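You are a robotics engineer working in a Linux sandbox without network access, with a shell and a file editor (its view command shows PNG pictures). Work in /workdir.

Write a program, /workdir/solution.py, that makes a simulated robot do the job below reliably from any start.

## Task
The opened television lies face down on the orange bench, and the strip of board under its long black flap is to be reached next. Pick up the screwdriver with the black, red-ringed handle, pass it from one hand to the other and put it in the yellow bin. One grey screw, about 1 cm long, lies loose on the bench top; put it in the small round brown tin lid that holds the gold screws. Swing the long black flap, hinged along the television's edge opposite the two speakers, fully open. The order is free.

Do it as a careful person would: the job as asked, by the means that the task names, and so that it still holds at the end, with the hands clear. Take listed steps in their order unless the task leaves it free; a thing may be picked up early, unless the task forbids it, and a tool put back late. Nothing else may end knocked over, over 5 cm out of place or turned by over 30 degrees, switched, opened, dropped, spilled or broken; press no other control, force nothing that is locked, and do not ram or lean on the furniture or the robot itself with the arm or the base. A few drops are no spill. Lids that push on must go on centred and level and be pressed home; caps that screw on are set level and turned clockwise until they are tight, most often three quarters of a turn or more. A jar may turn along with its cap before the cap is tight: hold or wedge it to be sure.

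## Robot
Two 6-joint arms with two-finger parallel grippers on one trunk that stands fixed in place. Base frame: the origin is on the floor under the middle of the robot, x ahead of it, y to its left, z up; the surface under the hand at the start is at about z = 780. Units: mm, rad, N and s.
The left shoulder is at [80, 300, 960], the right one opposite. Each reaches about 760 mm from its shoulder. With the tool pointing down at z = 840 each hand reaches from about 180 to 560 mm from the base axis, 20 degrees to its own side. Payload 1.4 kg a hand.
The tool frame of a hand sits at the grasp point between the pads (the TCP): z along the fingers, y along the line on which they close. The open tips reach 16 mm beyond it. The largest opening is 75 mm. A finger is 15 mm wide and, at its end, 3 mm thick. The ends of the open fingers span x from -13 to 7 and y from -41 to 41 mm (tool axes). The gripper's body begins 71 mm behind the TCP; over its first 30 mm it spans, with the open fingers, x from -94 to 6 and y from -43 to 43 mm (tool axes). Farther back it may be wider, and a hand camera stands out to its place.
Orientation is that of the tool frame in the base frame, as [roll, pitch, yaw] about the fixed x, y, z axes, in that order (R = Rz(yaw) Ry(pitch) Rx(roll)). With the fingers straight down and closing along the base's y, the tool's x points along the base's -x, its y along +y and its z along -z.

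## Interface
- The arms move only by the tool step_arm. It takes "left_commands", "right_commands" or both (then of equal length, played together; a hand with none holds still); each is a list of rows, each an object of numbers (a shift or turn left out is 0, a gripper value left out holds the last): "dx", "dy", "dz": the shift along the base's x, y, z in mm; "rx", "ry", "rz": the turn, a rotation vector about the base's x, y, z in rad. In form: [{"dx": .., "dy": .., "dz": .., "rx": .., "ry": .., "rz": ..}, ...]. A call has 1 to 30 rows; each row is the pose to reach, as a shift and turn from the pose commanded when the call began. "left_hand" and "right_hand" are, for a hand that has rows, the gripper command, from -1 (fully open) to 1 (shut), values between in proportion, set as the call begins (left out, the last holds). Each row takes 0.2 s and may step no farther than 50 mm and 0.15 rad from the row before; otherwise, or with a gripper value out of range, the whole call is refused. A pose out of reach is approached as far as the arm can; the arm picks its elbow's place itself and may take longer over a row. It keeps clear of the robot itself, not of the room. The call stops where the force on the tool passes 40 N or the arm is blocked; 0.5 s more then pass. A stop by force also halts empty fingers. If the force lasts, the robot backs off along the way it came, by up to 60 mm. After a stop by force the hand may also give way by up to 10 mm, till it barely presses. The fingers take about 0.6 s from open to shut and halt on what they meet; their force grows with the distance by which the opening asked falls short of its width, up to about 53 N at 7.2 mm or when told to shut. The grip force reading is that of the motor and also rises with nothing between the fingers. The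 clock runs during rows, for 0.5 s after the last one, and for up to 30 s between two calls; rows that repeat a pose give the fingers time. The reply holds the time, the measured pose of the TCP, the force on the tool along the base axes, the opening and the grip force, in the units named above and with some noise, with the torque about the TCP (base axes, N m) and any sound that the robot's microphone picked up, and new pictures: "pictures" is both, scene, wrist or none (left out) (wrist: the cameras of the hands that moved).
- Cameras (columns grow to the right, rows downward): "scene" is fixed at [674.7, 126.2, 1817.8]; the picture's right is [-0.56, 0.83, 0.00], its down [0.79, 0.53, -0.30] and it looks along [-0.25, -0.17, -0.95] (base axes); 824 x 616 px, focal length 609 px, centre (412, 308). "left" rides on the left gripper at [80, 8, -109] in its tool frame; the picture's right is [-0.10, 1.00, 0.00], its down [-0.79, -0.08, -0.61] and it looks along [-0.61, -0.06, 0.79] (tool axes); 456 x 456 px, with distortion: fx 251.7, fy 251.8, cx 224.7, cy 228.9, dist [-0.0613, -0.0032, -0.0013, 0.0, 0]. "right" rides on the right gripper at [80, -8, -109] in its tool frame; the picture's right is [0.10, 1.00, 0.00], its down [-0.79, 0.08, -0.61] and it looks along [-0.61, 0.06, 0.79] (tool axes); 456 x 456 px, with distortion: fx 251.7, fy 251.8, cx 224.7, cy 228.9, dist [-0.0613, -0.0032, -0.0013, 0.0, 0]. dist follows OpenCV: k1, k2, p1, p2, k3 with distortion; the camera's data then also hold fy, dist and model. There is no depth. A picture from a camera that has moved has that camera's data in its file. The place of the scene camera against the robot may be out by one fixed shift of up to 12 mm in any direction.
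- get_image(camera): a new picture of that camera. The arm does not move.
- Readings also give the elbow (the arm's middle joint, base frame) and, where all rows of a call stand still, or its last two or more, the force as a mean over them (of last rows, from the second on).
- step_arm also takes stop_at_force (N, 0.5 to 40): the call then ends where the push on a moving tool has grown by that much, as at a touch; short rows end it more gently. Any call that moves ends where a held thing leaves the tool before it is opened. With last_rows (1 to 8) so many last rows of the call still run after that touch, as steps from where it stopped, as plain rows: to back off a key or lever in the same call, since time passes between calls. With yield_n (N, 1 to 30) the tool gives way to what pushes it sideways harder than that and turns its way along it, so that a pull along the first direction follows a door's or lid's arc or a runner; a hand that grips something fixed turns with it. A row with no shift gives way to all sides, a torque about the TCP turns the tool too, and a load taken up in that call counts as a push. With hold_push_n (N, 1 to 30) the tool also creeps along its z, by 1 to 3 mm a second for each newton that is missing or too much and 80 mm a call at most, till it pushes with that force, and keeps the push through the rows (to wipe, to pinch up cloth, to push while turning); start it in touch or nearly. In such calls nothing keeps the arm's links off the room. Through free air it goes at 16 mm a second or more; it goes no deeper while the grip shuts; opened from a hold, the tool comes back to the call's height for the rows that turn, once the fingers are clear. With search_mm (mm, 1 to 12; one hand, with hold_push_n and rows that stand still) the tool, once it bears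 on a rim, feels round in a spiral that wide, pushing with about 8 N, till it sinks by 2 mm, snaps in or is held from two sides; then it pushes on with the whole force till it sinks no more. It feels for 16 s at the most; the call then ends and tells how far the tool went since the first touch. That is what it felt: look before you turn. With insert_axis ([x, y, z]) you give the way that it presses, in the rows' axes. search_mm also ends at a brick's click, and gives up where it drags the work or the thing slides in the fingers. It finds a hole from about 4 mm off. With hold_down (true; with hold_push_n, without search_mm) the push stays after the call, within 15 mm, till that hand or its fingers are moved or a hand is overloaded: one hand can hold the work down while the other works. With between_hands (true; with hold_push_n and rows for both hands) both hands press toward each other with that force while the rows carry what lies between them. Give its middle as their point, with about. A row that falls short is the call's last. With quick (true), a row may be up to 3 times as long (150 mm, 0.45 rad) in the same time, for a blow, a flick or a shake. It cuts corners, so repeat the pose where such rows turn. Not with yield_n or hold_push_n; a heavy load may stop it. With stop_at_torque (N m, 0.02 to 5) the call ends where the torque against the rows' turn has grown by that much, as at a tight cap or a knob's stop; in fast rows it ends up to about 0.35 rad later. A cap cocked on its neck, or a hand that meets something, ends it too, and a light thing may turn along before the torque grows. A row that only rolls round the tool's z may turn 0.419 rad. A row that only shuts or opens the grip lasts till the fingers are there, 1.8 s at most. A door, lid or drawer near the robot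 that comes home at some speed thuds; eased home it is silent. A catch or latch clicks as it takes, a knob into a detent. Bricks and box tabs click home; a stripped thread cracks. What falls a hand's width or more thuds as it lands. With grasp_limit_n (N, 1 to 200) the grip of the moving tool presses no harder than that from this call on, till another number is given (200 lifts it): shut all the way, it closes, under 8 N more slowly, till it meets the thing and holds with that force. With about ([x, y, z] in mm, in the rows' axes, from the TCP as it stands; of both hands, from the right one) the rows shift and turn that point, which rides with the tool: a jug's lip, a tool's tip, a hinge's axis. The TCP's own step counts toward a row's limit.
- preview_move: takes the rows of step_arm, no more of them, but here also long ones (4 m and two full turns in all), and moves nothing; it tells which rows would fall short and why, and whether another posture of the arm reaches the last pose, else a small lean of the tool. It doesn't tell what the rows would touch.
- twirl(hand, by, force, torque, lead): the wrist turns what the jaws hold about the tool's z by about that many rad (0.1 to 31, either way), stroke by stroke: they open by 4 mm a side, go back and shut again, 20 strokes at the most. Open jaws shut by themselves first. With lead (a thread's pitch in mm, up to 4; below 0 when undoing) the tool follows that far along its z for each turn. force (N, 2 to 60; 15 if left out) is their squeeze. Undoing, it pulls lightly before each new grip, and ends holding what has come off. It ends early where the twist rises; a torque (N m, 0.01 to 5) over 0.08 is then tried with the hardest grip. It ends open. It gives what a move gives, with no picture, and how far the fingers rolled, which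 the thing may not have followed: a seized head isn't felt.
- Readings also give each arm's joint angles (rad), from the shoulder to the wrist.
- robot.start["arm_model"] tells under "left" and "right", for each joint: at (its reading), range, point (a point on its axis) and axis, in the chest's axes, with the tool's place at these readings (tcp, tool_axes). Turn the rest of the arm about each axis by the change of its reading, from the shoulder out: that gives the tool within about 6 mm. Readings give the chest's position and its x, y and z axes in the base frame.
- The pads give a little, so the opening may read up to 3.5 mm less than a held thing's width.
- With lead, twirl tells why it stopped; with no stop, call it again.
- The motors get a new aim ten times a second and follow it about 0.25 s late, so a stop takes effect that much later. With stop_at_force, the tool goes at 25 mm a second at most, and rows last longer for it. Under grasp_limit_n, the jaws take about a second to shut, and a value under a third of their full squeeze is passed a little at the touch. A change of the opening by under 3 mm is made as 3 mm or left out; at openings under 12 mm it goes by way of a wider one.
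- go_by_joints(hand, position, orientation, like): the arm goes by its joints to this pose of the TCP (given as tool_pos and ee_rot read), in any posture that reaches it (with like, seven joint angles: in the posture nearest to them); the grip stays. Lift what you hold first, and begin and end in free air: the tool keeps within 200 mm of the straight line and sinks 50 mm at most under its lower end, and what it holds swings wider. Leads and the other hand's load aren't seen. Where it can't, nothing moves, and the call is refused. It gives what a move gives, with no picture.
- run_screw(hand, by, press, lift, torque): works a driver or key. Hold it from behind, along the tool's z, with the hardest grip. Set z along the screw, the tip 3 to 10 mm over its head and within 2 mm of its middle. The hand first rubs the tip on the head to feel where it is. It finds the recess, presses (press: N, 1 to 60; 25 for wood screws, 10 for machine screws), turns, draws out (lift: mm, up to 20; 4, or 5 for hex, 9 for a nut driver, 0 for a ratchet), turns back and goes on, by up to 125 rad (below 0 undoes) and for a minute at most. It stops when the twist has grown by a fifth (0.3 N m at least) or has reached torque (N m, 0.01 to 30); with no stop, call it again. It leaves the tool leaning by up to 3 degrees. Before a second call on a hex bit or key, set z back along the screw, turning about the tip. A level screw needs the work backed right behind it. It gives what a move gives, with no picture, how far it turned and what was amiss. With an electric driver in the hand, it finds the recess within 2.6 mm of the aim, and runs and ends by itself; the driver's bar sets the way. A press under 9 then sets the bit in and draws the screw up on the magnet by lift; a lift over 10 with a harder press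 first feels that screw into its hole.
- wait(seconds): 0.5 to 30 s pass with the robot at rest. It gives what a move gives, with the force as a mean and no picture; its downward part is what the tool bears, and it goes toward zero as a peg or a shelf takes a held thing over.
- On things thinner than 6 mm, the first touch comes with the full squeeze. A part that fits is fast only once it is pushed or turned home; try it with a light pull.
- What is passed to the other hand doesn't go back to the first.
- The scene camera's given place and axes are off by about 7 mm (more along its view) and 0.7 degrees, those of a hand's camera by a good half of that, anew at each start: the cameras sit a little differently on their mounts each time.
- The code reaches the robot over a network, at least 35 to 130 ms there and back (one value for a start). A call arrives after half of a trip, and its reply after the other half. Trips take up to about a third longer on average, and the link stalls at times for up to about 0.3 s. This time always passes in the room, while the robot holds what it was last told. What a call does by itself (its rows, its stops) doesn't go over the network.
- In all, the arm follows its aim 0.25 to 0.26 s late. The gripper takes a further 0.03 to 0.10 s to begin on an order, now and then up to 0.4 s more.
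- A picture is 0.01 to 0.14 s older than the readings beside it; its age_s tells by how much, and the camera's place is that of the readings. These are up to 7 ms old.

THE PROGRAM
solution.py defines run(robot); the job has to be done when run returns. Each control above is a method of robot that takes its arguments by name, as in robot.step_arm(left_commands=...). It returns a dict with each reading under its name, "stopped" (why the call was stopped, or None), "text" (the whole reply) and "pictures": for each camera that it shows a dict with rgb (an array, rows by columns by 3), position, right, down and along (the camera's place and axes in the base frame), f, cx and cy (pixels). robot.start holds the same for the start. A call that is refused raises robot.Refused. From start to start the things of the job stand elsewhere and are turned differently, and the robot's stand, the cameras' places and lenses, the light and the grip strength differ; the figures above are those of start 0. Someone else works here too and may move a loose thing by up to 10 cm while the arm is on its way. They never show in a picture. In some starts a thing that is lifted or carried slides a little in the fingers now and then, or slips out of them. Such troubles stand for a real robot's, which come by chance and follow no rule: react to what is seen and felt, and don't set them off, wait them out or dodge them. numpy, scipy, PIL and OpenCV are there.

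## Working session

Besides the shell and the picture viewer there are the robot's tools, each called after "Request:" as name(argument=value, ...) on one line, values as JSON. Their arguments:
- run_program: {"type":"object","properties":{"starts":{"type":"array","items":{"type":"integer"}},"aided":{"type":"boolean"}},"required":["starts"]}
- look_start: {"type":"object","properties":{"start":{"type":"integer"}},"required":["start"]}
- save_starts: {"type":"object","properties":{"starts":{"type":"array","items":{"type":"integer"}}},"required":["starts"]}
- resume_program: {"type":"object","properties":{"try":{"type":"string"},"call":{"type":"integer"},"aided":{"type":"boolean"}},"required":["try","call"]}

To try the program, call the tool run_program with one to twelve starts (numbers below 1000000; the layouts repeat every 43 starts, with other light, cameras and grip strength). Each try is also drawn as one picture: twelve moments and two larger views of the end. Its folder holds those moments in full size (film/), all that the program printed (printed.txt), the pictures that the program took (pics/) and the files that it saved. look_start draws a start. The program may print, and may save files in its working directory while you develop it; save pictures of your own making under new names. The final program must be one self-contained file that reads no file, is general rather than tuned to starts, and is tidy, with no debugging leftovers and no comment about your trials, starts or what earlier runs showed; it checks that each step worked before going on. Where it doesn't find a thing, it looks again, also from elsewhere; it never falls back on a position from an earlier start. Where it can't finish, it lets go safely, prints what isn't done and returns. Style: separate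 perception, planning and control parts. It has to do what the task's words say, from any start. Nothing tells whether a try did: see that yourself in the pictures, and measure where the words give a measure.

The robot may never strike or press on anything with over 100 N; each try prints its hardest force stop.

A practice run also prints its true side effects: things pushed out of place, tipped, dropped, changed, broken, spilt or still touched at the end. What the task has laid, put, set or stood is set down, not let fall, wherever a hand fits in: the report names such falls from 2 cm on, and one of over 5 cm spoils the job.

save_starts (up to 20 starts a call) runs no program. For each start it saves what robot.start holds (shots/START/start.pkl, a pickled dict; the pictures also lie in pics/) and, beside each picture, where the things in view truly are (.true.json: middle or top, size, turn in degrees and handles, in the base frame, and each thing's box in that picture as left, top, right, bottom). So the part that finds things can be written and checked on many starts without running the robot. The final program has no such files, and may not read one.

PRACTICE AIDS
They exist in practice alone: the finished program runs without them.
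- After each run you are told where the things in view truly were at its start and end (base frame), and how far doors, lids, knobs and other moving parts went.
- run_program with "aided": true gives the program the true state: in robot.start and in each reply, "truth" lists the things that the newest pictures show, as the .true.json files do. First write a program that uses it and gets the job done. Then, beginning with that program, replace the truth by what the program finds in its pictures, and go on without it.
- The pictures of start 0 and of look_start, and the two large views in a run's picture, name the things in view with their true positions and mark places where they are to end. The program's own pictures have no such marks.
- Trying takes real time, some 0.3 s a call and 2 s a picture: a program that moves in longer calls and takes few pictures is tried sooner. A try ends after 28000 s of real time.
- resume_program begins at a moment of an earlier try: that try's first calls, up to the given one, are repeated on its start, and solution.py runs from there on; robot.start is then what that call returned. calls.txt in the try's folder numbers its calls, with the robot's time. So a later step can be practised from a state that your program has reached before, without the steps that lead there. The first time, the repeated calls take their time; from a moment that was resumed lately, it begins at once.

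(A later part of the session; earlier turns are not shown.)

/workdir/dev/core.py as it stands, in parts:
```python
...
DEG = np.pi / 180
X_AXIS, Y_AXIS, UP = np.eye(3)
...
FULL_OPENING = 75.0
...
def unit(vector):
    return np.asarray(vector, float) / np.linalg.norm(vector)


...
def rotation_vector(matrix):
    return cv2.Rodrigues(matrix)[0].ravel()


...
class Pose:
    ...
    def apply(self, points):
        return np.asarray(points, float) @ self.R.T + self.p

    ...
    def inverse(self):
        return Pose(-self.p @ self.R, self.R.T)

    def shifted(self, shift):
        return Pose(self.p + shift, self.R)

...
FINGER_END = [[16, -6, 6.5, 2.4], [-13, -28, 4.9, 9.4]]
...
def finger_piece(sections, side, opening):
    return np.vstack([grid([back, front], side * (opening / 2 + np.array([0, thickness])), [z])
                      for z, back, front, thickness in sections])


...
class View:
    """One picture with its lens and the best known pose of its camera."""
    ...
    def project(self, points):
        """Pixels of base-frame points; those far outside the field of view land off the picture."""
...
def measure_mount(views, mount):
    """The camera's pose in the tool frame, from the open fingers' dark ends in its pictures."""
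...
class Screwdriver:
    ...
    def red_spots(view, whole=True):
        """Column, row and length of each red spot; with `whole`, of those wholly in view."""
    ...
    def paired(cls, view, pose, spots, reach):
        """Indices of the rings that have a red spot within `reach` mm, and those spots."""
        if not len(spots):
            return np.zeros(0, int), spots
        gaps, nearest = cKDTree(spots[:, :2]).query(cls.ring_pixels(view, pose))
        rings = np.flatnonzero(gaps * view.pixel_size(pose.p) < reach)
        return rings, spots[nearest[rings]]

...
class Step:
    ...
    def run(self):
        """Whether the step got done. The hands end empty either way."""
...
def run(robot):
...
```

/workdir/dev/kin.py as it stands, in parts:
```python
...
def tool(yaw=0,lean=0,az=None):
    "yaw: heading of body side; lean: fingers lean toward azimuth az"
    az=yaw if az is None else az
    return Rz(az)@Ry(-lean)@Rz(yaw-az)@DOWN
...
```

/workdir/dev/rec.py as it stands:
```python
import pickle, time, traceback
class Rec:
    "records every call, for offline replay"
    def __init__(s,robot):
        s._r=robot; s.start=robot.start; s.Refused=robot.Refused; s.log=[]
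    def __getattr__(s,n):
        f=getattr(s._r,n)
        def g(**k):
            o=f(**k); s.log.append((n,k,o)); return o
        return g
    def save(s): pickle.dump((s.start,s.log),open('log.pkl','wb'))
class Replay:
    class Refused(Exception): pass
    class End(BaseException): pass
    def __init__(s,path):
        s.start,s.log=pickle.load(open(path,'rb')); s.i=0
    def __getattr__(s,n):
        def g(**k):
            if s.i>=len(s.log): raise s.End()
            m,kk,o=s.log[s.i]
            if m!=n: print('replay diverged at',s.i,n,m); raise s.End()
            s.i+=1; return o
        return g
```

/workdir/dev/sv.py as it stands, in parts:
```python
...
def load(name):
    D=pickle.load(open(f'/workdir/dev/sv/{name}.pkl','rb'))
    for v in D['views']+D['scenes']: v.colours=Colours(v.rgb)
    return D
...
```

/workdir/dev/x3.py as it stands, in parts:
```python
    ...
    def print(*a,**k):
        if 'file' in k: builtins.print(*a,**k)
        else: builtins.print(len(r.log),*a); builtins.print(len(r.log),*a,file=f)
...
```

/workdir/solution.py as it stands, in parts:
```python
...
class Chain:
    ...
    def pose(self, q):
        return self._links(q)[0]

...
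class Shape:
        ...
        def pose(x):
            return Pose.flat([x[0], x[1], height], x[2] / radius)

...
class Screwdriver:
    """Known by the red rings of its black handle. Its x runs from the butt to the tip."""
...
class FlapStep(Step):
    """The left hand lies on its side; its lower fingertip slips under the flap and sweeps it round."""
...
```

```bash
cd /workdir && ls runs/020_start45; sed -n '/ sd /,/ flap /p' runs/020_start45/notes.txt | cut -c1-175; echo; tail -12 runs/020_start56/notes.txt | cut -c1-170; cat dev/calls.py; python3 dev/calls.py 020_start56 left 78 89
```

```text
calls.txt
film
film.png
log.pkl
notes.txt
pics
printed.txt
solution.py
79 sd [491.   68.2 808.7] -150.00736593801835 grasp [478.1  60.8 802.2] [ 0.2  0.1 -1. ] -150.00736593801835
82   seen [490.9  68.4 806.6] -149.38349522357623 -0.386716322698316
84   seen [490.9  69.1 806.7] -148.95758228077733 -1.3045515575643827
88   at [-0.9 -0.2  0.3]
89   clasp [-16.6  -0.3  12.7] 16.8
91   inspect 16.8 [-16.6  -0.   12.7] (array([-18.5,   0.1,  12.7]), array([56.7, -0.1, -8.5]), (array([1, 2, 3]), array([0.2, 0.3, 0.1]), 3.0))
91 handover [497.4  26.3 844.6] [ 0.1 -0.8 -0.6] [ 0.4  0.7 -0.5] 844.6229720637267
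94   inspect 16.8 [-18.5   0.1  12.7] (array([-18.7,  -1.8,  11.4]), array([56.9,  0.6, -7.1]), (array([1, 2, 3]), array([1.5, 0.6, 0. ]), 3.7))
98   offered [513.1  31.7 847.1] (array([-9.3, -0.1, -0.1]), array([-57.3,   0.2,   0.6]), (array([0, 1, 2, 3]), array([0.4, 0.3, 0.1, 0.1]), 11.3))
100   offered [503.8  31.7 847. ] (array([-2.5,  0.8,  0.6]), array([-57.3,   0.5,  -0.1]), (array([0, 1, 2, 3]), array([0.5, 0.9, 0.2, 0.2]), 3.3))
102   offered [501.3  32.5 847.6] (array([-3. , -0.3,  0.4]), array([-57.3,   1.3,  -0.4]), (array([1, 2, 3]), array([0.3, 0.7, 0.3]), 3.9))
103   clasp [-63.7  -0.9  35.6] 0.0
107 Trouble: the fingers missed the screwdriver's handle
107 handover [497.2  26.6 842.7] [ 0.1 -0.8 -0.6] [ 0.4  0.7 -0.5] 842.6749329531228
109   inspect 17.2 [-18.7  -1.8  11.4] (array([-19.9,  -2.4,  11.9]), array([56.7,  4. , -7.2]), (array([1, 2, 3]), array([1. , 0.8, 0.3]), 4.5))
113   offered [517.8  31.3 850.6] (array([-9.7,  1.7,  0.5]), array([-57.2,   3.6,  -1.2]), (array([0, 1, 2, 3]), array([0.2, 0.5, 0.1, 0.3]), 12.3))
115   offered [508.2  33.  851.1] (array([-1.6,  0.2,  0.4]), array([-57.1,   4.5,  -1.2]), (array([0, 1, 2, 3]), array([0.4, 0.5, 0.1, 0.2]), 2.5))
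117   offered [506.5  33.2 851.5] (array([-2.8, -0. ,  0.7]), array([-57.1,   4.8,  -1.8]), (array([0, 1, 2, 3]), array([0.1, 0.2, 0.5, 0.2]), 3.5))
118   clasp [-66.   -0.7  31.6] 0.0
122 Trouble: the fingers missed the screwdriver's handle
122 handover [495.8  26.5 843.4] [ 0.1 -0.8 -0.6] [ 0.4  0.7 -0.5] 843.3788747753853
124   inspect 17.2 [-19.9  -2.4  11.9] (array([-19.7,  -2.7,  12.2]), array([56.4,  5. , -8.8]), (array([1, 2, 3]), array([0.9, 0.7, 0.2]), 2.2))
128   offered [514.6  31.6 847.6] (array([-10. ,   0.2,  -0.5]), array([-57.1,   3.7,   3.1]), (array([0, 1, 2, 3]), array([0.6, 0.4, 0.2, 0.1]), 12.7))
130   offered [504.6  31.8 847.1] (array([-2.6,  0.5,  0.8]), array([-57.1,   4.3,   2.7]), (array([1, 2, 3]), array([0.3, 0.5, 0.2]), 3.4))
132   offered [502.   32.3 847.9] (array([-2.6, -0. ,  1.3]), array([-57.1,   4.6,   1.7]), (array([1, 2, 3]), array([0.3, 0.6, 0.3]), 3.9))
134   clasp [-66.8  -1.9  34.1] 12.4
139   inspect 11.2 [-66.8  -0.   34.1] (array([-63.7,   1. ,  38.8]), array([ 51.2,  -1.2, -25.6]), (array([0, 1, 2]), array([3.3, 0.7, 0.3]), 9.7))
140 release [ 481.  -412.8  784.4] [ 0.2 -0.4 -0.9] 113.37559518416548 8.865583356443134
143   inspect 11.2 [-63.7   1.   38.8] (array([-63.4,   1.8,  42.3]), array([ 50.5,  -2. , -26.9]), (array([1, 2, 3]), array([1. , 1.2, 0.7]), 5.1))
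145 bin [ 481.7 -415.3  780. ] -65.40280524817653 [ 483.7 -417.   780. ] -66.0400202037436 0.4625731 0.6212487
145 release [ 482.7 -413.2  785.9] [ 0.2 -0.4 -0.9] 111.91691193227756 8.041850953120122
151 set down [ 4.1 -0.6  7.9] [ 513.6 -476.6  801.2]
151 Trouble: the screwdriver did not get down into the bin
157 lies [ 82.4  22.8   9.5 -21.3 -54.    9.6]
163 flap [649.7 264.1 804. ] [650.4 263.8 804. ] -> [646.5 264.1 804. ] 5.262205134233738 0.51143 0.770833

55 in tool [ 1.3  0.  11.9] lowest 779.994944586811
57 opening 4.6
59 release [ 456.9 -175.1  789. ] [ 0.  0. -1.] -132.54286344785442 808.0
62 lid [ 456.1 -175.7  781. ] 0.66205704 4.4
64 lid [ 456.1 -175.7  781. ] 0.6632574 4.4
69 at [-1.2 -0.8 -1.8]
73 grey in lid 0.268
78 sd [483.7  73.5 808.8] -149.5400913994861 grasp [470.9  66.6 803.4] [ 0.2  0.2 -1. ] -150.87789438382782
81   seen [483.4  73.6 809.6] -148.961977092874 -1.2946861983552576
83   seen [483.9  73.5 809.3] -149.28606108337527 -2.2469012689800483
88   at [-0.2 -0.9 -0.7]
89 Trouble: stopped in row 1 (left hand): the force on the tool passed its limit at 40 N (the readings are from after the stop); the commanded pose is now the measured on
import sys,pickle,numpy as np
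np.set_printoptions(precision=1,suppress=True,linewidth=200,legacy='1.25')
st,log=pickle.load(open(f'/workdir/runs/{sys.argv[1]}/log.pkl','rb')); side=sys.argv[2]
if len(sys.argv)>4: a,b=int(sys.argv[3]),int(sys.argv[4])
else:
    k=[i for i,(n,k,o) in enumerate(log) if o.get('stopped')][0]+1; a,b=k-int(sys.argv[3]),k+3
for i,(n,k,o) in enumerate(log,1):
    if a<=i<=b:
        if n=='get_image': print(i,'img',k['camera']); continue
        r=k.get(side+'_commands')
        if r: print(i,len(r),np.array([r[-1][x] for x in('dx','dy','dz')]),k.get(side+'_hand',''),'->',np.array(o[side+'_tool_pos']),'F',np.array(o[side+'_contact_force']),o[side+'_opening'],o['stopped'] or '')
78 img left
79 4 [0. 0. 0.] 0.09333333333333338 -> [471.6  39.  901.2] F [1.2 0.2 0.8] 33.7 
80 14 [ 5.1 14.2  5.1]  -> [474.6  52.3 898.9] F [ 6.2 -4.1  2.1] 33.7 
81 img left
82 8 [  3.2  -2.1 -44. ]  -> [477.7  50.9 855.5] F [ 5.2 -3.1  0.2] 33.7 
83 img left
84 6 [ -2.6   1.3 -36.2]  -> [477.1  50.1 829.9] F [-0.1 -0.3  1.5] 33.7 
85 2 [-0.  0. -3.]  -> [477.3  49.5 827.8] F [-0.3  0.9  1.3] 33.7 
86 2 [ 0.   0.3 -3. ]  -> [476.5  50.3 823.8] F [-0.2 -0.1  1.3] 33.7 
87 2 [ 0.3  0.1 -3. ]  -> [477.2  49.8 822. ] F [-2.4  1.   0.5] 33.7 
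88 2 [ 0.   0.1 -1.5]  -> [477.3  49.7 820.1] F [-0.9  0.9  2.1] 33.7 
89 4 [0. 0. 0.] 1.0 -> [480.4  48.8 821.4] F [ 3.4 -3.2  0.5] 17.3 stopped in row 1 (left hand): the force on the tool passed its limit at 40 N (the readings are from after the stop); the commanded pose is now the measured one
```

```bash
cd /workdir && cat dev/crop.py; python3 dev/calls.py 020_start45 right 96 151 | cut -c1-130; python3 dev/crop.py 020_start45 right 97 144 5 130 90 200 200 1.3 && echo ok
```

```text
import sys,glob,cv2,numpy as np
# crop.py run cam first last cols [x0 y0 w h scale]
run,cam,a,b,cols=sys.argv[1:6]; a,b,cols=int(a),int(b),int(cols)
x0,y0,w,h,k=map(float,sys.argv[6:11]) if len(sys.argv)>6 else (0,0,456,456,.7)
x0,y0,w,h=map(int,(x0,y0,w,h))
F=[f for f in sorted(glob.glob(f'/workdir/runs/{run}/pics/*_{cam}.png')) if a<=int(f.split('/')[-1][:3])<=b]
I=[]
for f in F:
    im=cv2.resize(cv2.imread(f)[y0:y0+h,x0:x0+w],None,fx=k,fy=k,interpolation=cv2.INTER_CUBIC if k>1 else cv2.INTER_AREA)
    cv2.putText(im,f.split('/')[-1][:-4],(3,14),0,.5,(255,255,255)); I.append(im)
cols=min(cols,len(I))
while len(I)%cols: I.append(I[0]*0)
cv2.imwrite('/workdir/v/m.png',np.vstack([np.hstack(I[i:i+cols]) for i in range(0,len(I),cols)])); print(len(F))
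96 23 [ 152.6  453.3 -106.4]  -> [412.6 -22.6 889.5] F [-2.1 -1.6  0. ] 42.4 
97 2 [ -2.4  -0.1 -10.6]  -> [414.8 -20.7 884.9] F [ 0.2 -0.2  1.8] 42.4 
98 img right
99 7 [  9.   30.1 -14.8]  -> [417.9   6.7 865.9] F [-2.6 -2.5  1.1] 42.4 
100 img right
101 6 [  8.8  21.4 -13.7]  -> [427.   29.5 852.9] F [-2.8 -1.9  2. ] 42.4 
102 img right
103 4 [0. 0. 0.] 1.0 -> [428.6  30.3 854.2] F [-1.6 -0.9  2. ] 0.0 
104 4 [0. 0. 0.] -0.1200000000000001 -> [428.6  30.4 853.7] F [-1.7 -0.7  1.2] 42.4 
105 9 [-24.3 -49.5  37. ]  -> [406.9 -16.4 885.7] F [ 3.   2.3 -3.2] 42.4 
106 2 [ 3.8  1.7 13.1]  -> [406.3 -16.8 894.5] F [-0.2  1.4 -3.2] 42.4 
107 24 [-148.4 -458.2   87.7]  -> [ 260.7 -472.2  989.1] F [-2.5  3.2 -3.4] 42.4 
109 img left
110 4 [0. 0. 0.] -0.1200000000000001 -> [ 260.8 -472.3  989.1] F [-2.1  2.5 -3.1] 42.4 
111 23 [158.8 460.6 -93.2]  -> [418.9 -16.4 896.6] F [-2.5 -2.2  0.7] 42.4 
112 2 [ -3.   -3.3 -16.3]  -> [417.7 -16.8 885.1] F [ 0.7 -1.3  2.2] 42.4 
113 img right
114 7 [  7.9  32.9 -13.5]  -> [423.4  14.  868.6] F [-2.5 -2.   1.5] 42.4 
115 img right
116 6 [  9.2  20.5 -13.5]  -> [432.1  34.3 854.5] F [-2.5 -1.6  1.2] 42.4 
117 img right
118 4 [0. 0. 0.] 1.0 -> [431.2  34.4 854. ] F [-2.3 -3.7  1.1] 0.0 
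119 4 [0. 0. 0.] -0.1200000000000001 -> [432.9  34.9 855. ] F [-1.9 -1.5  1.5] 42.4 
120 9 [-24.4 -49.6  37.5]  -> [411.2 -11.4 887.8] F [ 1.8  1.7 -2. ] 42.4 
121 2 [ 3.3  1.5 10.8]  -> [409.9 -11.7 894.5] F [ 0.   0.1 -3.3] 42.4 
122 23 [-151.7 -462.6   87.5]  -> [ 260.6 -471.1  989.2] F [-1.8  2.9 -2. ] 42.4 
124 img left
125 4 [0. 0. 0.] -0.1200000000000001 -> [ 260.7 -471.2  989.3] F [-2.7  2.4 -1.6] 42.4 
126 23 [154.2 460.2 -94.6]  -> [413.7 -17.9 892.6] F [-1.7 -2.1  2.8] 42.4 
127 2 [ -2.2  -2.2 -12.1]  -> [414.8 -16.6 886.4] F [ 0.5 -0.7  2.7] 42.4 
128 img right
129 7 [  9.9  31.8 -11.8]  -> [420.3  13.2 870.9] F [-1.9 -2.8  1.5] 42.4 
130 img right
131 6 [  8.   20.3 -14.1]  -> [428.   33.  857.2] F [-4.3 -4.7  3.1] 42.4 
132 img right
133 2 [-6.4 -1.3 -5.9]  -> [425.8  32.9 853.6] F [-3.7 -2.2  3.3] 42.4 
134 4 [0. 0. 0.] 1.0 -> [425.4  34.  854.4] F [-0.9 -1.3  0.4] 12.4 
139 img right
140 img scene
141 5 [ 3.7  2.1 46.5]  -> [424.4  33.1 885.8] F [ 0.8  0.3 -2.6] 11.2 
142 21 [  54.1 -448.3   -4.8]  -> [ 480.2 -408.3  891.9] F [-4.8  1.6 -1.5] 11.2 
143 img right
144 img right
145 img scene
146 2 [3.6 5.4 1. ]  -> [ 483.  -405.9  893. ] F [-2.4  0.1 -0.9] 11.2 
147 10 [ -3.2  -0.1 -84.1]  -> [ 482.7 -405.2  812.4] F [-0.3  0.   1.3] 11.2 
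148 2 [-0.  0. -2.]  -> [ 482.8 -405.3  810.9] F [-0.3  0.5  1.6] 11.2 
149 2 [-0.  0. -2.]  -> [ 483.1 -405.6  808.8] F [ 0.6 -0.1  1.5] 11.2 
150 2 [-0.  0. -2.]  -> [ 483.3 -405.5  806.8] F [-0.5  0.   1.2] 11.2 
151 2 [-0.  0. -2.]  -> [ 486.5 -407.4  808.4] F [-1.   0.5  2.6] 0.0 stopped in row 2 (right hand): the held thing left the tool;
6
ok
```

```bash
cd /workdir && python3 - <<'E'
import cv2,numpy as np
F=[('020_start45',n) for n in (100,102,117,132,139,143)]
import glob
g=sorted(glob.glob('runs/020_start17/pics/*_right.png'))
print([x[-13:-10] for x in g])
E
grep "offered\|clasp\|inspect" runs/020_start17/notes.txt | cut -c1-60;  python3 dev/crop.py 020_start45 right 99 143 3 100 90 260 260 1.6 && echo ok
```

```text
['000', '021', '023', '027', '030', '035', '037', '040', '042', '045', '047', '050', '052', '056', '058', '061', '063', '070', '072', '081', '088', '090', '097', '100', '129', '132', '134', '142', '146', '147', '159']
98   clasp [-16.    0.   14.7] 17.5
100   inspect 17.5 [-16.    0.   14.7] (array([-16.8,   0.1,
103   inspect 17.5 [-16.8   0.1  13.7] (array([-16.2,  -2.1,
107   offered [517.3  72.6 848.4] (array([-5.4, -1.7, -0.2])
109   offered [512.   71.  848.2] (array([-2.6,  0.9,  1. ])
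111   offered [509.4  71.9 849.2] (array([0.3, 0.3, 0.1]), a
113   clasp [-67.6  -2.9  33.9] 14.9
118   inspect 14.9 [-67.6  -0.   33.9] (array([-64.1,  -0.6,
122   inspect 14.9 [-64.1  -0.6  32.5] (array([-63.9,  -2.9,
6
ok
```

View /workdir/v/m.png

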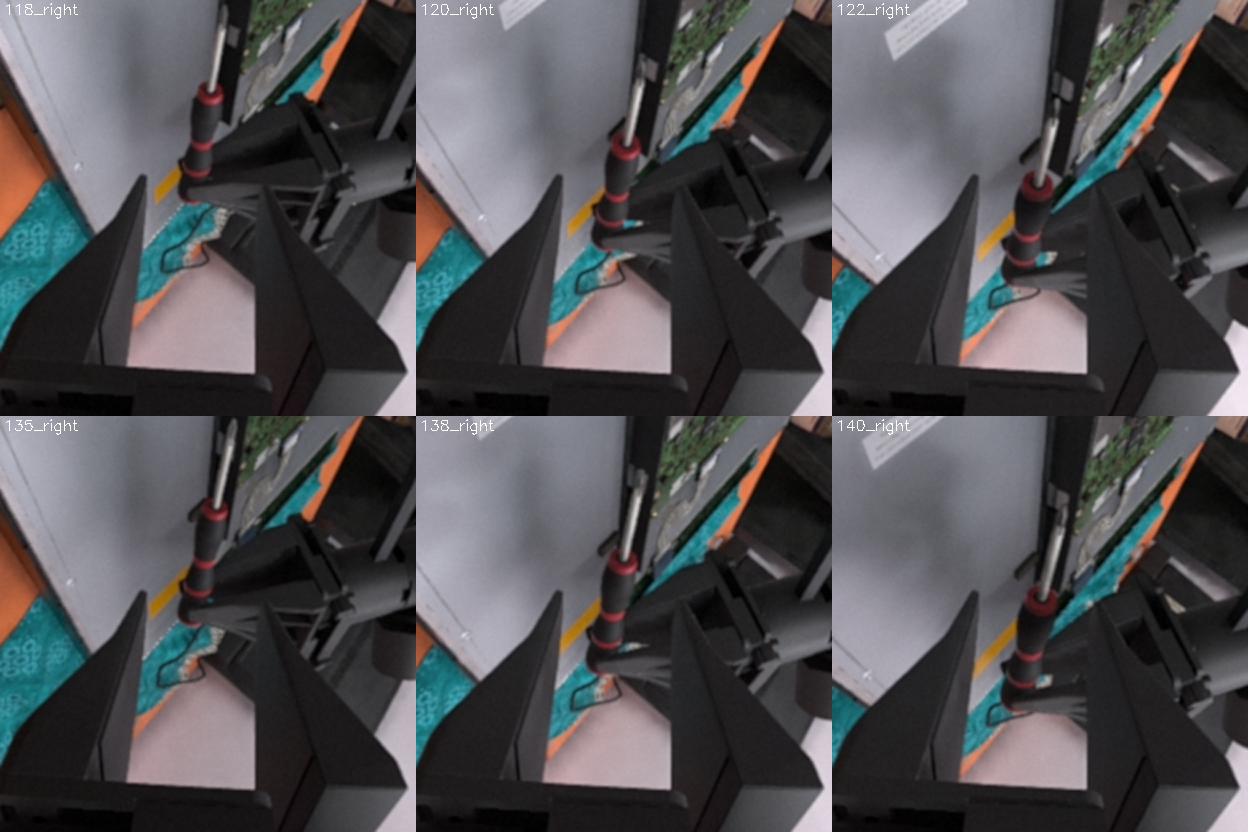

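```bash
cd /workdir && ls runs/020_start45/pics | grep right.png | tr '\n' ' '; python3 - <<'E'
import cv2,numpy as np,pickle
def pic(run,i):
    st,log=pickle.load(open(f'runs/{run}/log.pkl','rb')); n,k,o=log[i-1]; assert n=='get_image'
    im=cv2.resize(np.array(o['pictures'][k['camera']]['rgb'])[130:300,160:300,::-1],None,fx=2.2,fy=2.2,interpolation=cv2.INTER_CUBIC)
    im=np.uint8(255*(im/255.)**.65); cv2.putText(im,f'{run[4:]} {i}',(3,14),0,.5,(0,255,255)); return im
A=[pic('020_start45',i) for i in (102,132,139,143)]; B=[pic('020_start17',i) for i in (109,111,118,122)]
cv2.imwrite('v/m.png',np.vstack([np.hstack(A),np.hstack(B)]))
E
```

```text
000_right.png 021_right.png 024_right.png 027_right.png 029_right.png 034_right.png 036_right.png 039_right.png 041_right.png 044_right.png 046_right.png 049_right.png 051_right.png 059_right.png 061_right.png 072_right.png 078_right.png 080_right.png 086_right.png 089_right.png 118_right.png 120_right.png 122_right.png 135_right.png 138_right.png 140_right.png 152_right.png 154_right.png 157_right.png 165_right.png 169_right.png 170_right.png 184_right.png 
```

View /workdir/v/m.png

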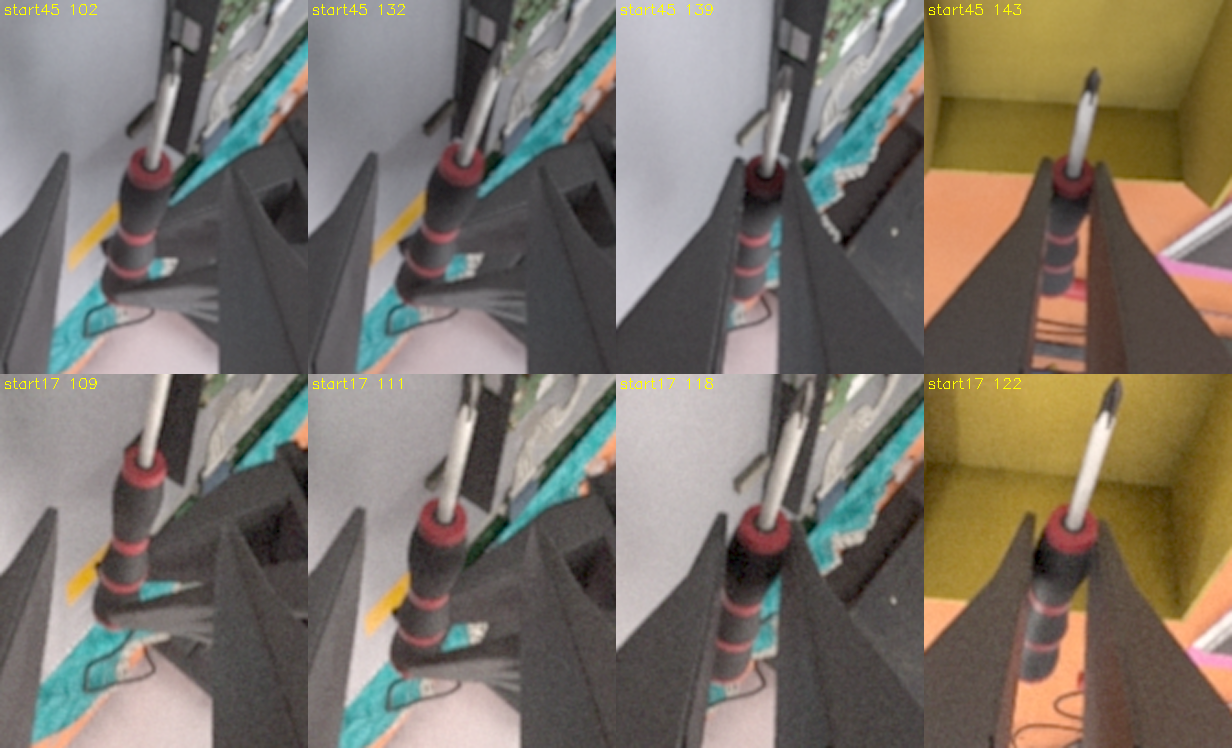

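```bash
cd /workdir && cat > dev/d20.py <<'E'
"mount calibration over runs"
import sys,pickle,glob; sys.path.insert(0,'/workdir/dev')
from core import *
np.set_printoptions(precision=1,suppress=True,linewidth=200,legacy='1.25')
def data(d):
    st,log=pickle.load(open(d+'/log.pkl','rb')); out={}
    if st['t']>1: return out
    for side in ('left','right'):
        T=Pose(np.array(st[side+'_tool_pos']),Rotation.from_euler('xyz',st[side+'_ee_rot']).as_matrix())
        m=T.inverse()@View(side,st['pictures'][side]).pose
        P=[o['pictures'][side] for n,k,o in log if n=='get_image' and k['camera']==side][:4]
        out[side]=(m,P,st[side+'_opening'])
    return out
if __name__=='__main__':
  D={}
  for d in sorted(glob.glob('/workdir/runs/01[4589]_start*')+glob.glob('/workdir/runs/02*_start*')):
    D[d.split('/')[-1]]=X=data(d); s=d.split('/')[-1]
    for side,(m,P,op) in X.items():
        c=measure_mount([View(side,p) for p in P],m); s+=f" | {side[0]} {c.p-m.p} {rotation_vector(m.R.T@c.R)[2]/DEG:.1f} f{P[0]['f']:.0f}"
    print(s)
  pickle.dump(D,open('/workdir/dev/mounts.pkl','wb'))
E
python3 dev/d20.py
```

```text
014_start3 | l [ 4.8  6.  -7.3] 0.0 f252 | r [4.7 3.4 3.1] 0.3 f252
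015_start1 | l [-0.7  0.4 -0.5] -0.3 f252 | r [-2.  -0.9  0.7] 0.2 f252
015_start25 | l [-2.9  0.9  1.8] -0.3 f252 | r [-0.1  1.7 -0.1] -0.3 f252
015_start6 | l [-6.6  0.2  3.4] -0.2 f252 | r [0.3 4.2 1.7] 0.3 f252
015_start8 | l [0.6 3.2 4.6] -0.3 f252 | r [ 3.7 -3.8  2. ] 0.2 f252
018_start0 | l [-3.5 -4.9  3.2] -0.0 f252 | r [ 2.2  1.4 -4.9] 0.2 f252
018_start1 | l [-0.7  0.4 -0.5] -0.3 f252 | r [-2.1 -0.9  0.7] 0.2 f252
018_start21 | l [ 1.  -0.2 -8. ] -0.3 f252 | r [-5.8  0.7  2.8] 0.1 f252
018_start26 | l [-5.4 -0.9  6.8] -0.0 f252 | r [ 5.4 -6.1  0.9] -0.0 f252
018_start7 | l [1.7 0.9 3.8] 0.0 f252 | r [-3.6  1.1  4.2] 0.0 f252
018_start9 | l [10.3 -1.3 -3.4] -0.3 f252 | r [ 0.5 -2.6  2.7] 0.0 f252
019_start0 | l [-3.5 -4.9  3.2] 0.0 f252 | r [ 2.2  1.4 -4.8] 0.2 f252
019_start10 | l [ 1.5 -2.  -1.5] -0.1 f252 | r [-2.5 -1.8 -2.1] 0.1 f252
019_start11 | l [ 7.  4. -4.] 0.3 f252 | r [ 4.5  1.3 -3.6] 0.2 f252
019_start16 | l [ 6.4  0.7 -4.4] -0.3 f252 | r [-5.2 -0.9  5.4] 0.5 f252
019_start24 | l [2.7 1.3 0.3] -0.3 f252 | r [-2.3 -1.5  6.6] -0.1 f252
019_start5 | l [-1.3  2.6  5. ] -0.5 f252 | r [-6.4 -1.3  7.1] 0.4 f252
020_start12 | l [ 2.7 -0.5 -2.4] 0.2 f252 | r [ 2.6 -0.8  2.2] -0.1 f252
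020_start17 | l [ 0.4  3.2 -0.6] -0.3 f252 | r [-3.7  1.6  3.8] -0.5 f252
020_start23 | l [-3.6 -2.7  0.5] -0.3 f252 | r [5.7 2.6 1.4] 0.5 f252
020_start27 | l [-0.3  3.8 -0.3] -0.3 f252 | r [-2.6  1.1  7.6] 0.5 f252
020_start45 | l [-0.6  1.8 -2.1] -0.0 f252 | r [ 3.7 -1.9 -0.3] 0.0 f252
020_start47 | l [ 2.2 -0.3 -2.2] 0.2 f252 | r [-1.6  2.4  5.5] -0.0 f252
020_start56 | l [ 0.8 -3.2 -0.9] -0.0 f252 | r [ 3.9 -4.3 -1.6] -0.1 f252
020_start57 | l [-0.6  1.6  5.4] 0.2 f252 | r [-1.1  1.9  3.2] 0.2 f252
```

```bash
cd /workdir/dev && cat > d21.py <<'E'
from d20 import *
D=pickle.load(open('mounts.pkl','rb')); I=[]
for name in sys.argv[1:]:
    m,P,op=D[name]['right']; V=[View('right',p) for p in P]; c=measure_mount(V,m); v=V[0]; v.pose=c
    im=np.max([x.rgb for x in V],0)[...,::-1]; k=3; im=cv2.resize(np.uint8(255*(im/255.)**.6),None,fx=k,fy=k,interpolation=cv2.INTER_CUBIC)
    for side in (-1,1):
        cv2.polylines(im,[cv2.convexHull(np.int32((v.project(finger_piece(FINGER_END,side,FULL_OPENING))+.5)*k))],True,(0,0,255),1)
    I.append(im[170*k:300*k,30*k:430*k])
    print(name,op,m.p,c.p)
cv2.imwrite('/workdir/v/m.png',np.vstack(I))
E
python3 d21.py 020_start45 020_start17; cd ..; for r in 45 17 12 23 27 47 57; do grep "clasp" runs/020_start$r/notes.txt | cut -c1-50 | tr '\n' '|'; echo; done
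```

```text
020_start45 75.2 [  79.9   -7.7 -109.6] [  83.5   -9.6 -109.9]
020_start17 74.9 [  80.1   -7.9 -109.5] [  76.5   -6.3 -105.7]
89   clasp [-16.6  -0.3  12.7] 16.8|103   clasp [-63.7  -0.9  35.6] 0.0|118   clasp [-66.   -0.7  31.6] 0.0|134   clasp [-66.8  -1.9  34.1] 12.4|
98   clasp [-16.    0.   14.7] 17.5|113   clasp [-67.6  -2.9  33.9] 14.9|
91   clasp [-15.4   0.9  15.1] 17.1|106   clasp [-64.9  -0.3  36.1] 14.4|
94   clasp [-15.8  -0.5  15.1] 17.3|108   clasp [-65.    1.4  35.5] 14.4|
92   clasp [-14.    0.5  14.8] 17.4|106   clasp [-65.5   1.2  34.8] 14.4|
90   clasp [-15.3   0.4  16.2] 17.2|104   clasp [-66.2  -2.5  33.6] 14.5|
98   clasp [-16.2   0.   14.3] 17.5|112   clasp [-66.1  -2.6  32.6] 15.0|
```

View /workdir/v/m.png

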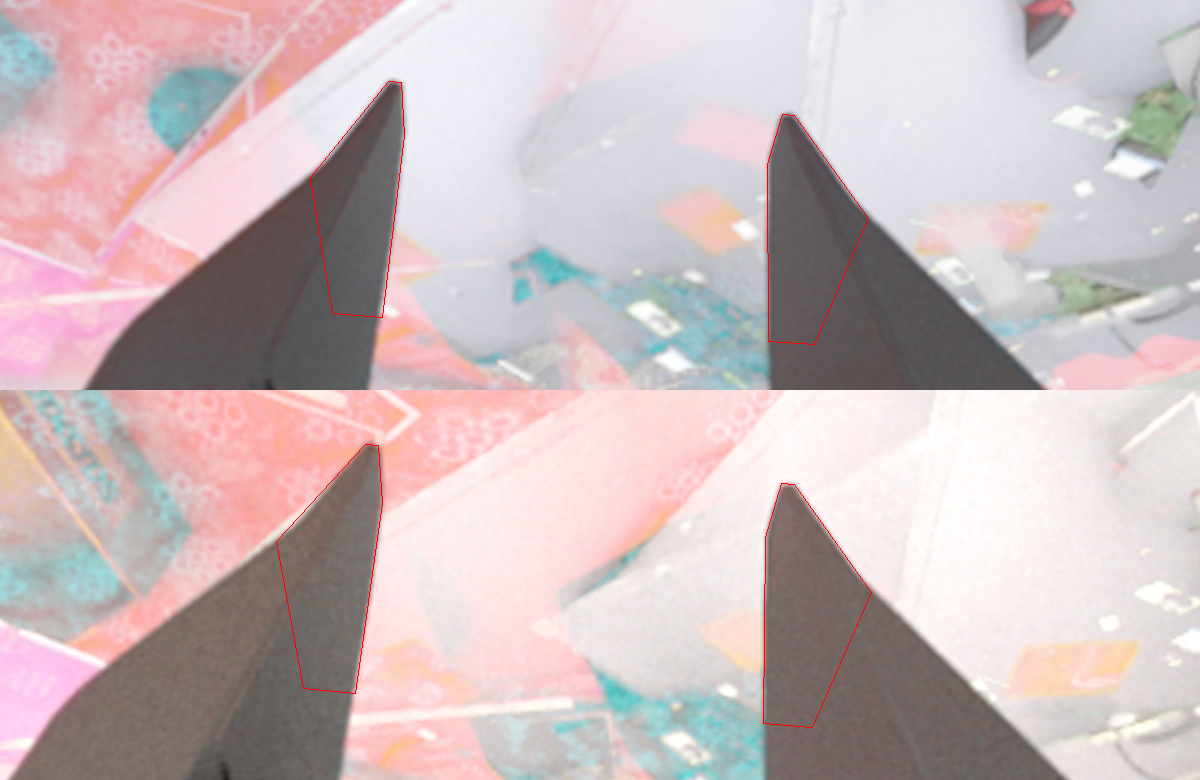

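```bash
cd /workdir/dev && cat > d22.py <<'E'
"replays a run and keeps the screwdriver views"
import sys,pickle,glob,importlib.util; sys.path.insert(0,'/workdir/dev')
from rec import Replay
import numpy as np
for run in sys.argv[1:]:
    src=open(f'/workdir/runs/{run}/solution.py').read().split("\nimport sys; sys.path")[0]
    import types; m=types.ModuleType('old'); sys.modules['old']=m; exec(src,m.__dict__); m.note=lambda *a:None; m.print=lambda *a:None
    r=Replay(f'/workdir/runs/{run}/log.pkl'); out=[]; orig=m.Screwdriver.track.__func__
    def track(cls,view,guess,slack):
        s=orig(cls,view,guess,slack); pic=dict(r.log[r.i-1][2]['pictures'][view.camera])
        pic.update(position=view.pose.p,right=view.pose.R[:,0],down=view.pose.R[:,1],along=view.pose.R[:,2])
        op=[o for n,k,o in r.log[:r.i] if 't' in o][-1][view.camera+'_opening']
        out.append(dict(i=r.i,cam=view.camera,pic=pic,free=view.free,tool=(view.tool.p,view.tool.R),guess=(guess.p,guess.R),slack=slack,seen=s and (s.p,s.R),opening=op)); return s
    m.Screwdriver.track=classmethod(track)
    def stop(self): raise r.End()
    m.FlapStep.attempt=stop
    try: m.run(r)
    except r.End: pass
    pickle.dump(out,open(f'/workdir/dev/sd/{run}.pkl','wb')); print(run,len(out),flush=True)
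E
mkdir -p sd; (python3 d22.py 020_start45 020_start17 020_start12 020_start23 019_start0 019_start5 &  python3 d22.py 020_start27 020_start47 020_start57 019_start10 019_start11 019_start16; wait)
```

```text
020_start27 9
020_start45 17
020_start47 9
020_start17 9
020_start57 9
020_start12 9
019_start10 9
020_start23 9
019_start11 9
019_start0 9
019_start16 9
019_start5 9
```

```bash
cd /workdir/dev && cat > d23.py <<'E'
import sys,pickle,glob; sys.path.insert(0,'/workdir/dev')
from core import *
def load(run):
    L=pickle.load(open(f'/workdir/dev/sd/{run}.pkl','rb'))
    for d in L:
        d['v']=v=View(d['cam'],d['pic']); v.free=d['free']; d['guess']=Pose(*d['guess']); d['seen']=d['seen'] and Pose(*d['seen']); d['tool']=Pose(*d['tool'])
    return L
if __name__=='__main__':
  I=[]
  for run,k in (('020_start17',1),('020_start12',2),('019_start5',2),('020_start17',6)):
    d=load(run)[k]; v,P=d['v'],d['seen']; ax=P.R[:,0]; side=unit(np.cross(ax,v.pose.p-P.p))
    x=np.arange(-8,137,.125); y=np.arange(-14,14,.125)
    pts=P.p+y[:,None,None]*side+x[None,:,None]*ax
    im=cv2.remap(v.rgb[...,::-1].copy(),v.project(pts).astype(np.float32),None,cv2.INTER_CUBIC); im=np.uint8(255*(im/255.)**.7)
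    for t in range(0,135,5): cv2.line(im,((t+8)*8,0),((t+8)*8,14 if t%10==0 else 7),(0,255,255)); 
    for t in range(0,135,10): cv2.putText(im,str(t),((t+8)*8-8,28),0,.4,(0,255,255))
    for t in range(-10,11,5): cv2.line(im,(0,(t+14)*8),(10,(t+14)*8),(0,255,255))
    print(run,k,[round(float(np.arccos(unit(v.pose.p-P.apply([s,0,0]))@ax)/DEG)) for s in Screwdriver.RINGS]); I.append(im)
  cv2.imwrite('/workdir/v/m.png',np.vstack(I))
E
python3 d23.py
```

```text
020_start17 1 [48, 56, 63, 75]
020_start12 2 [39, 47, 54, 69]
019_start5 2 [40, 49, 58, 74]
020_start17 6 [23, 27, 31, 39]
```

View /workdir/v/m.png

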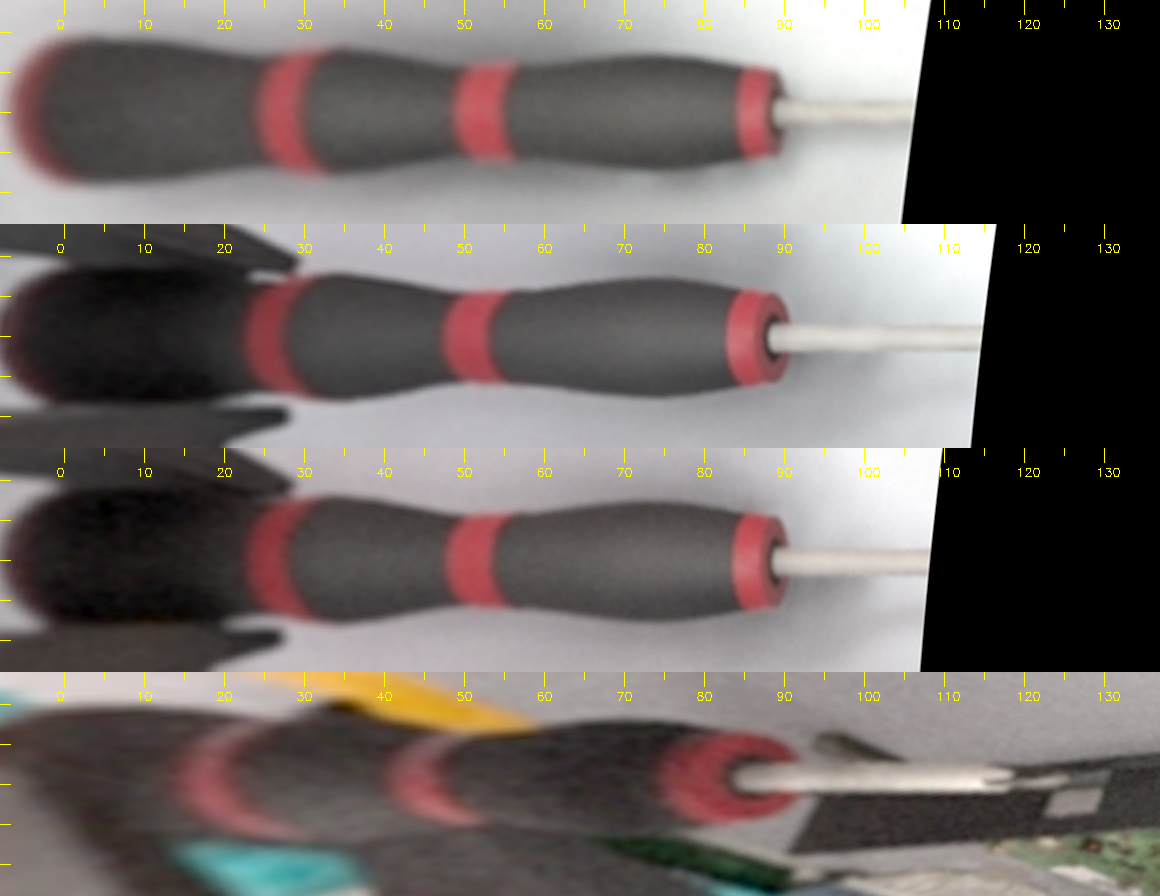

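```bash
cd /workdir/dev && cat > d24.py <<'E'
from d23 import *
np.set_printoptions(precision=2,suppress=True,linewidth=200,legacy='1.25')
runs=[f.split('/')[-1][:-4] for f in sorted(glob.glob('sd/*.pkl'))]
D={r:load(r) for r in runs}
def model(view,pose,par):
    R=np.array([par[0],par[1],par[2],87.5]); rad=np.array([8,par[3],par[4],par[5]]); face=par[6]
    axis=pose.R[:,0]; mid=pose.p+np.outer(R,axis); out=view.pose.p-mid; end=out@axis; out=out-np.outer(end,axis); side=np.linalg.norm(out,axis=1)
    share=side/(side+np.maximum(end*np.array([0,0,0,face]),0))
    return view.project(mid+out*(share*rad*np.pi/4/side)[:,None]+np.outer(1-share,axis)*1.5)
G=[]  # groups: (guess, slack, [(view,rings,px)])
for r,L in D.items():
    def obs(d):
        rings,sp=Screwdriver.paired(d['v'],d['seen'],Screwdriver.red_spots(d['v'],False),4); k=rings>0
        return d['v'],rings[k],sp[k,:2]
    ly=[d for d in L if d['slack'][0]==10][:2]; g=ly[1]['seen']; g=Screwdriver.pose([*g.p[:2],808.5],g.R[:,0]*[1,1,0]+[0,0,-.026])
    G.append((r,'ly',g,np.array([10,10,1,10,.5]),[obs(d) for d in ly]))
    of=[d for d in L if d['slack'][1]==8]
    for k in range(0,len(of),3): G.append((r,'of',of[k]['guess'],np.array([3,3,3,2,2.]),[obs(d) for d in of[k:k+3]]))
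def P(g,x):
    half=np.r_[89,x[3:5]]/2; return Screwdriver.pose(g.apply(x[:3]+X_AXIS*44.5-half),g.R@half)
def solve(grp,par,slack=None):
    r,kind,g,sl,O=grp; sl=sl if slack is None else slack
    def m(x):
        sh=x[5:].reshape(-1,3)
        return np.concatenate([((model(v,P(g,x).shifted(s),par)[k]-px)/.5).ravel() for (v,k,px),s in zip(O,sh)]+[x[:5]/sl,x[5:]/(1.2 if kind=='of' else .5)])
    s=optimize.least_squares(m,np.zeros(5+3*len(O)),method='lm'); return s
if __name__=='__main__':
  old=np.array([2,32,54.5,7.5,5.8,5.3,0])
  def report(par):
    print('par',par,'cost',sum(solve(g,par).cost for g in G))
    for kind in ('ly','of'):
        X=np.array([solve(g,par,np.array([20,20,20,2,2.]) if kind=='of' else np.array([10,10,10,10,.5])).x[:5] for g in G if g[1]==kind]); print(kind,'mean',X.mean(0),'sd',X.std(0)); 
        if kind=='of': print(X[:,0])
  report(old)
  s=optimize.least_squares(lambda p:np.concatenate([solve(g,np.r_[2,p]).fun for g in G]+[(p-[32,54.5,7.5,5.8,5.5,1.6])/[2,2,.5,.5,.5,1]]),np.r_[old[1:6],1.6],diff_step=1e-3,max_nfev=6)
  report(np.r_[2,s.x]); report(np.r_[old[:6],1.6])
E
time python3 d24.py
```

```text
par [ 2.  32.  54.5  7.5  5.8  5.3  0. ] cost 162.9590568134235
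ly mean [-0.21 -0.01  0.15  0.21 -0.05] sd [0.1  0.23 0.9  0.51 0.01]
of mean [ 7.76 -1.31 -1.97  0.89 -2.48] sd [3.43 2.11 1.22 0.4  1.71]
[ 7.36  9.77  7.95 11.61 10.3   4.89 10.47 -1.07  4.24  8.33 10.17 10.75  4.02  9.82]
par [ 2.   32.48 54.98  7.73  5.3   5.6   1.06] cost 97.34360217241654
ly mean [-0.68 -0.01  0.25  0.2   0.  ] sd [0.23 0.23 0.83 0.51 0.01]
of mean [ 0.27  2.38 -3.52 -0.14 -1.97] sd [3.86 2.06 1.17 0.33 1.67]
[-0.86  2.32 -0.29  4.55  3.36 -3.73  3.34 -9.09 -3.93  1.22  3.72  3.92 -3.32  2.55]
par [ 2.  32.  54.5  7.5  5.8  5.3  1.6] cost 200.11076554398755
ly mean [-1.31  0.04 -1.85  0.21 -0.1 ] sd [0.4  0.27 0.83 0.51 0.02]
of mean [-5.12  5.6  -4.9   0.91 -2.46] sd [3.94 1.99 1.17 0.32 1.71]
[ -6.41  -3.11  -5.85  -0.86  -2.01  -9.44  -2.11 -14.37  -9.57  -3.98  -1.24  -1.17  -8.71  -2.89]
real	0m38.017s
user	0m37.477s
sys	0m0.661s
```

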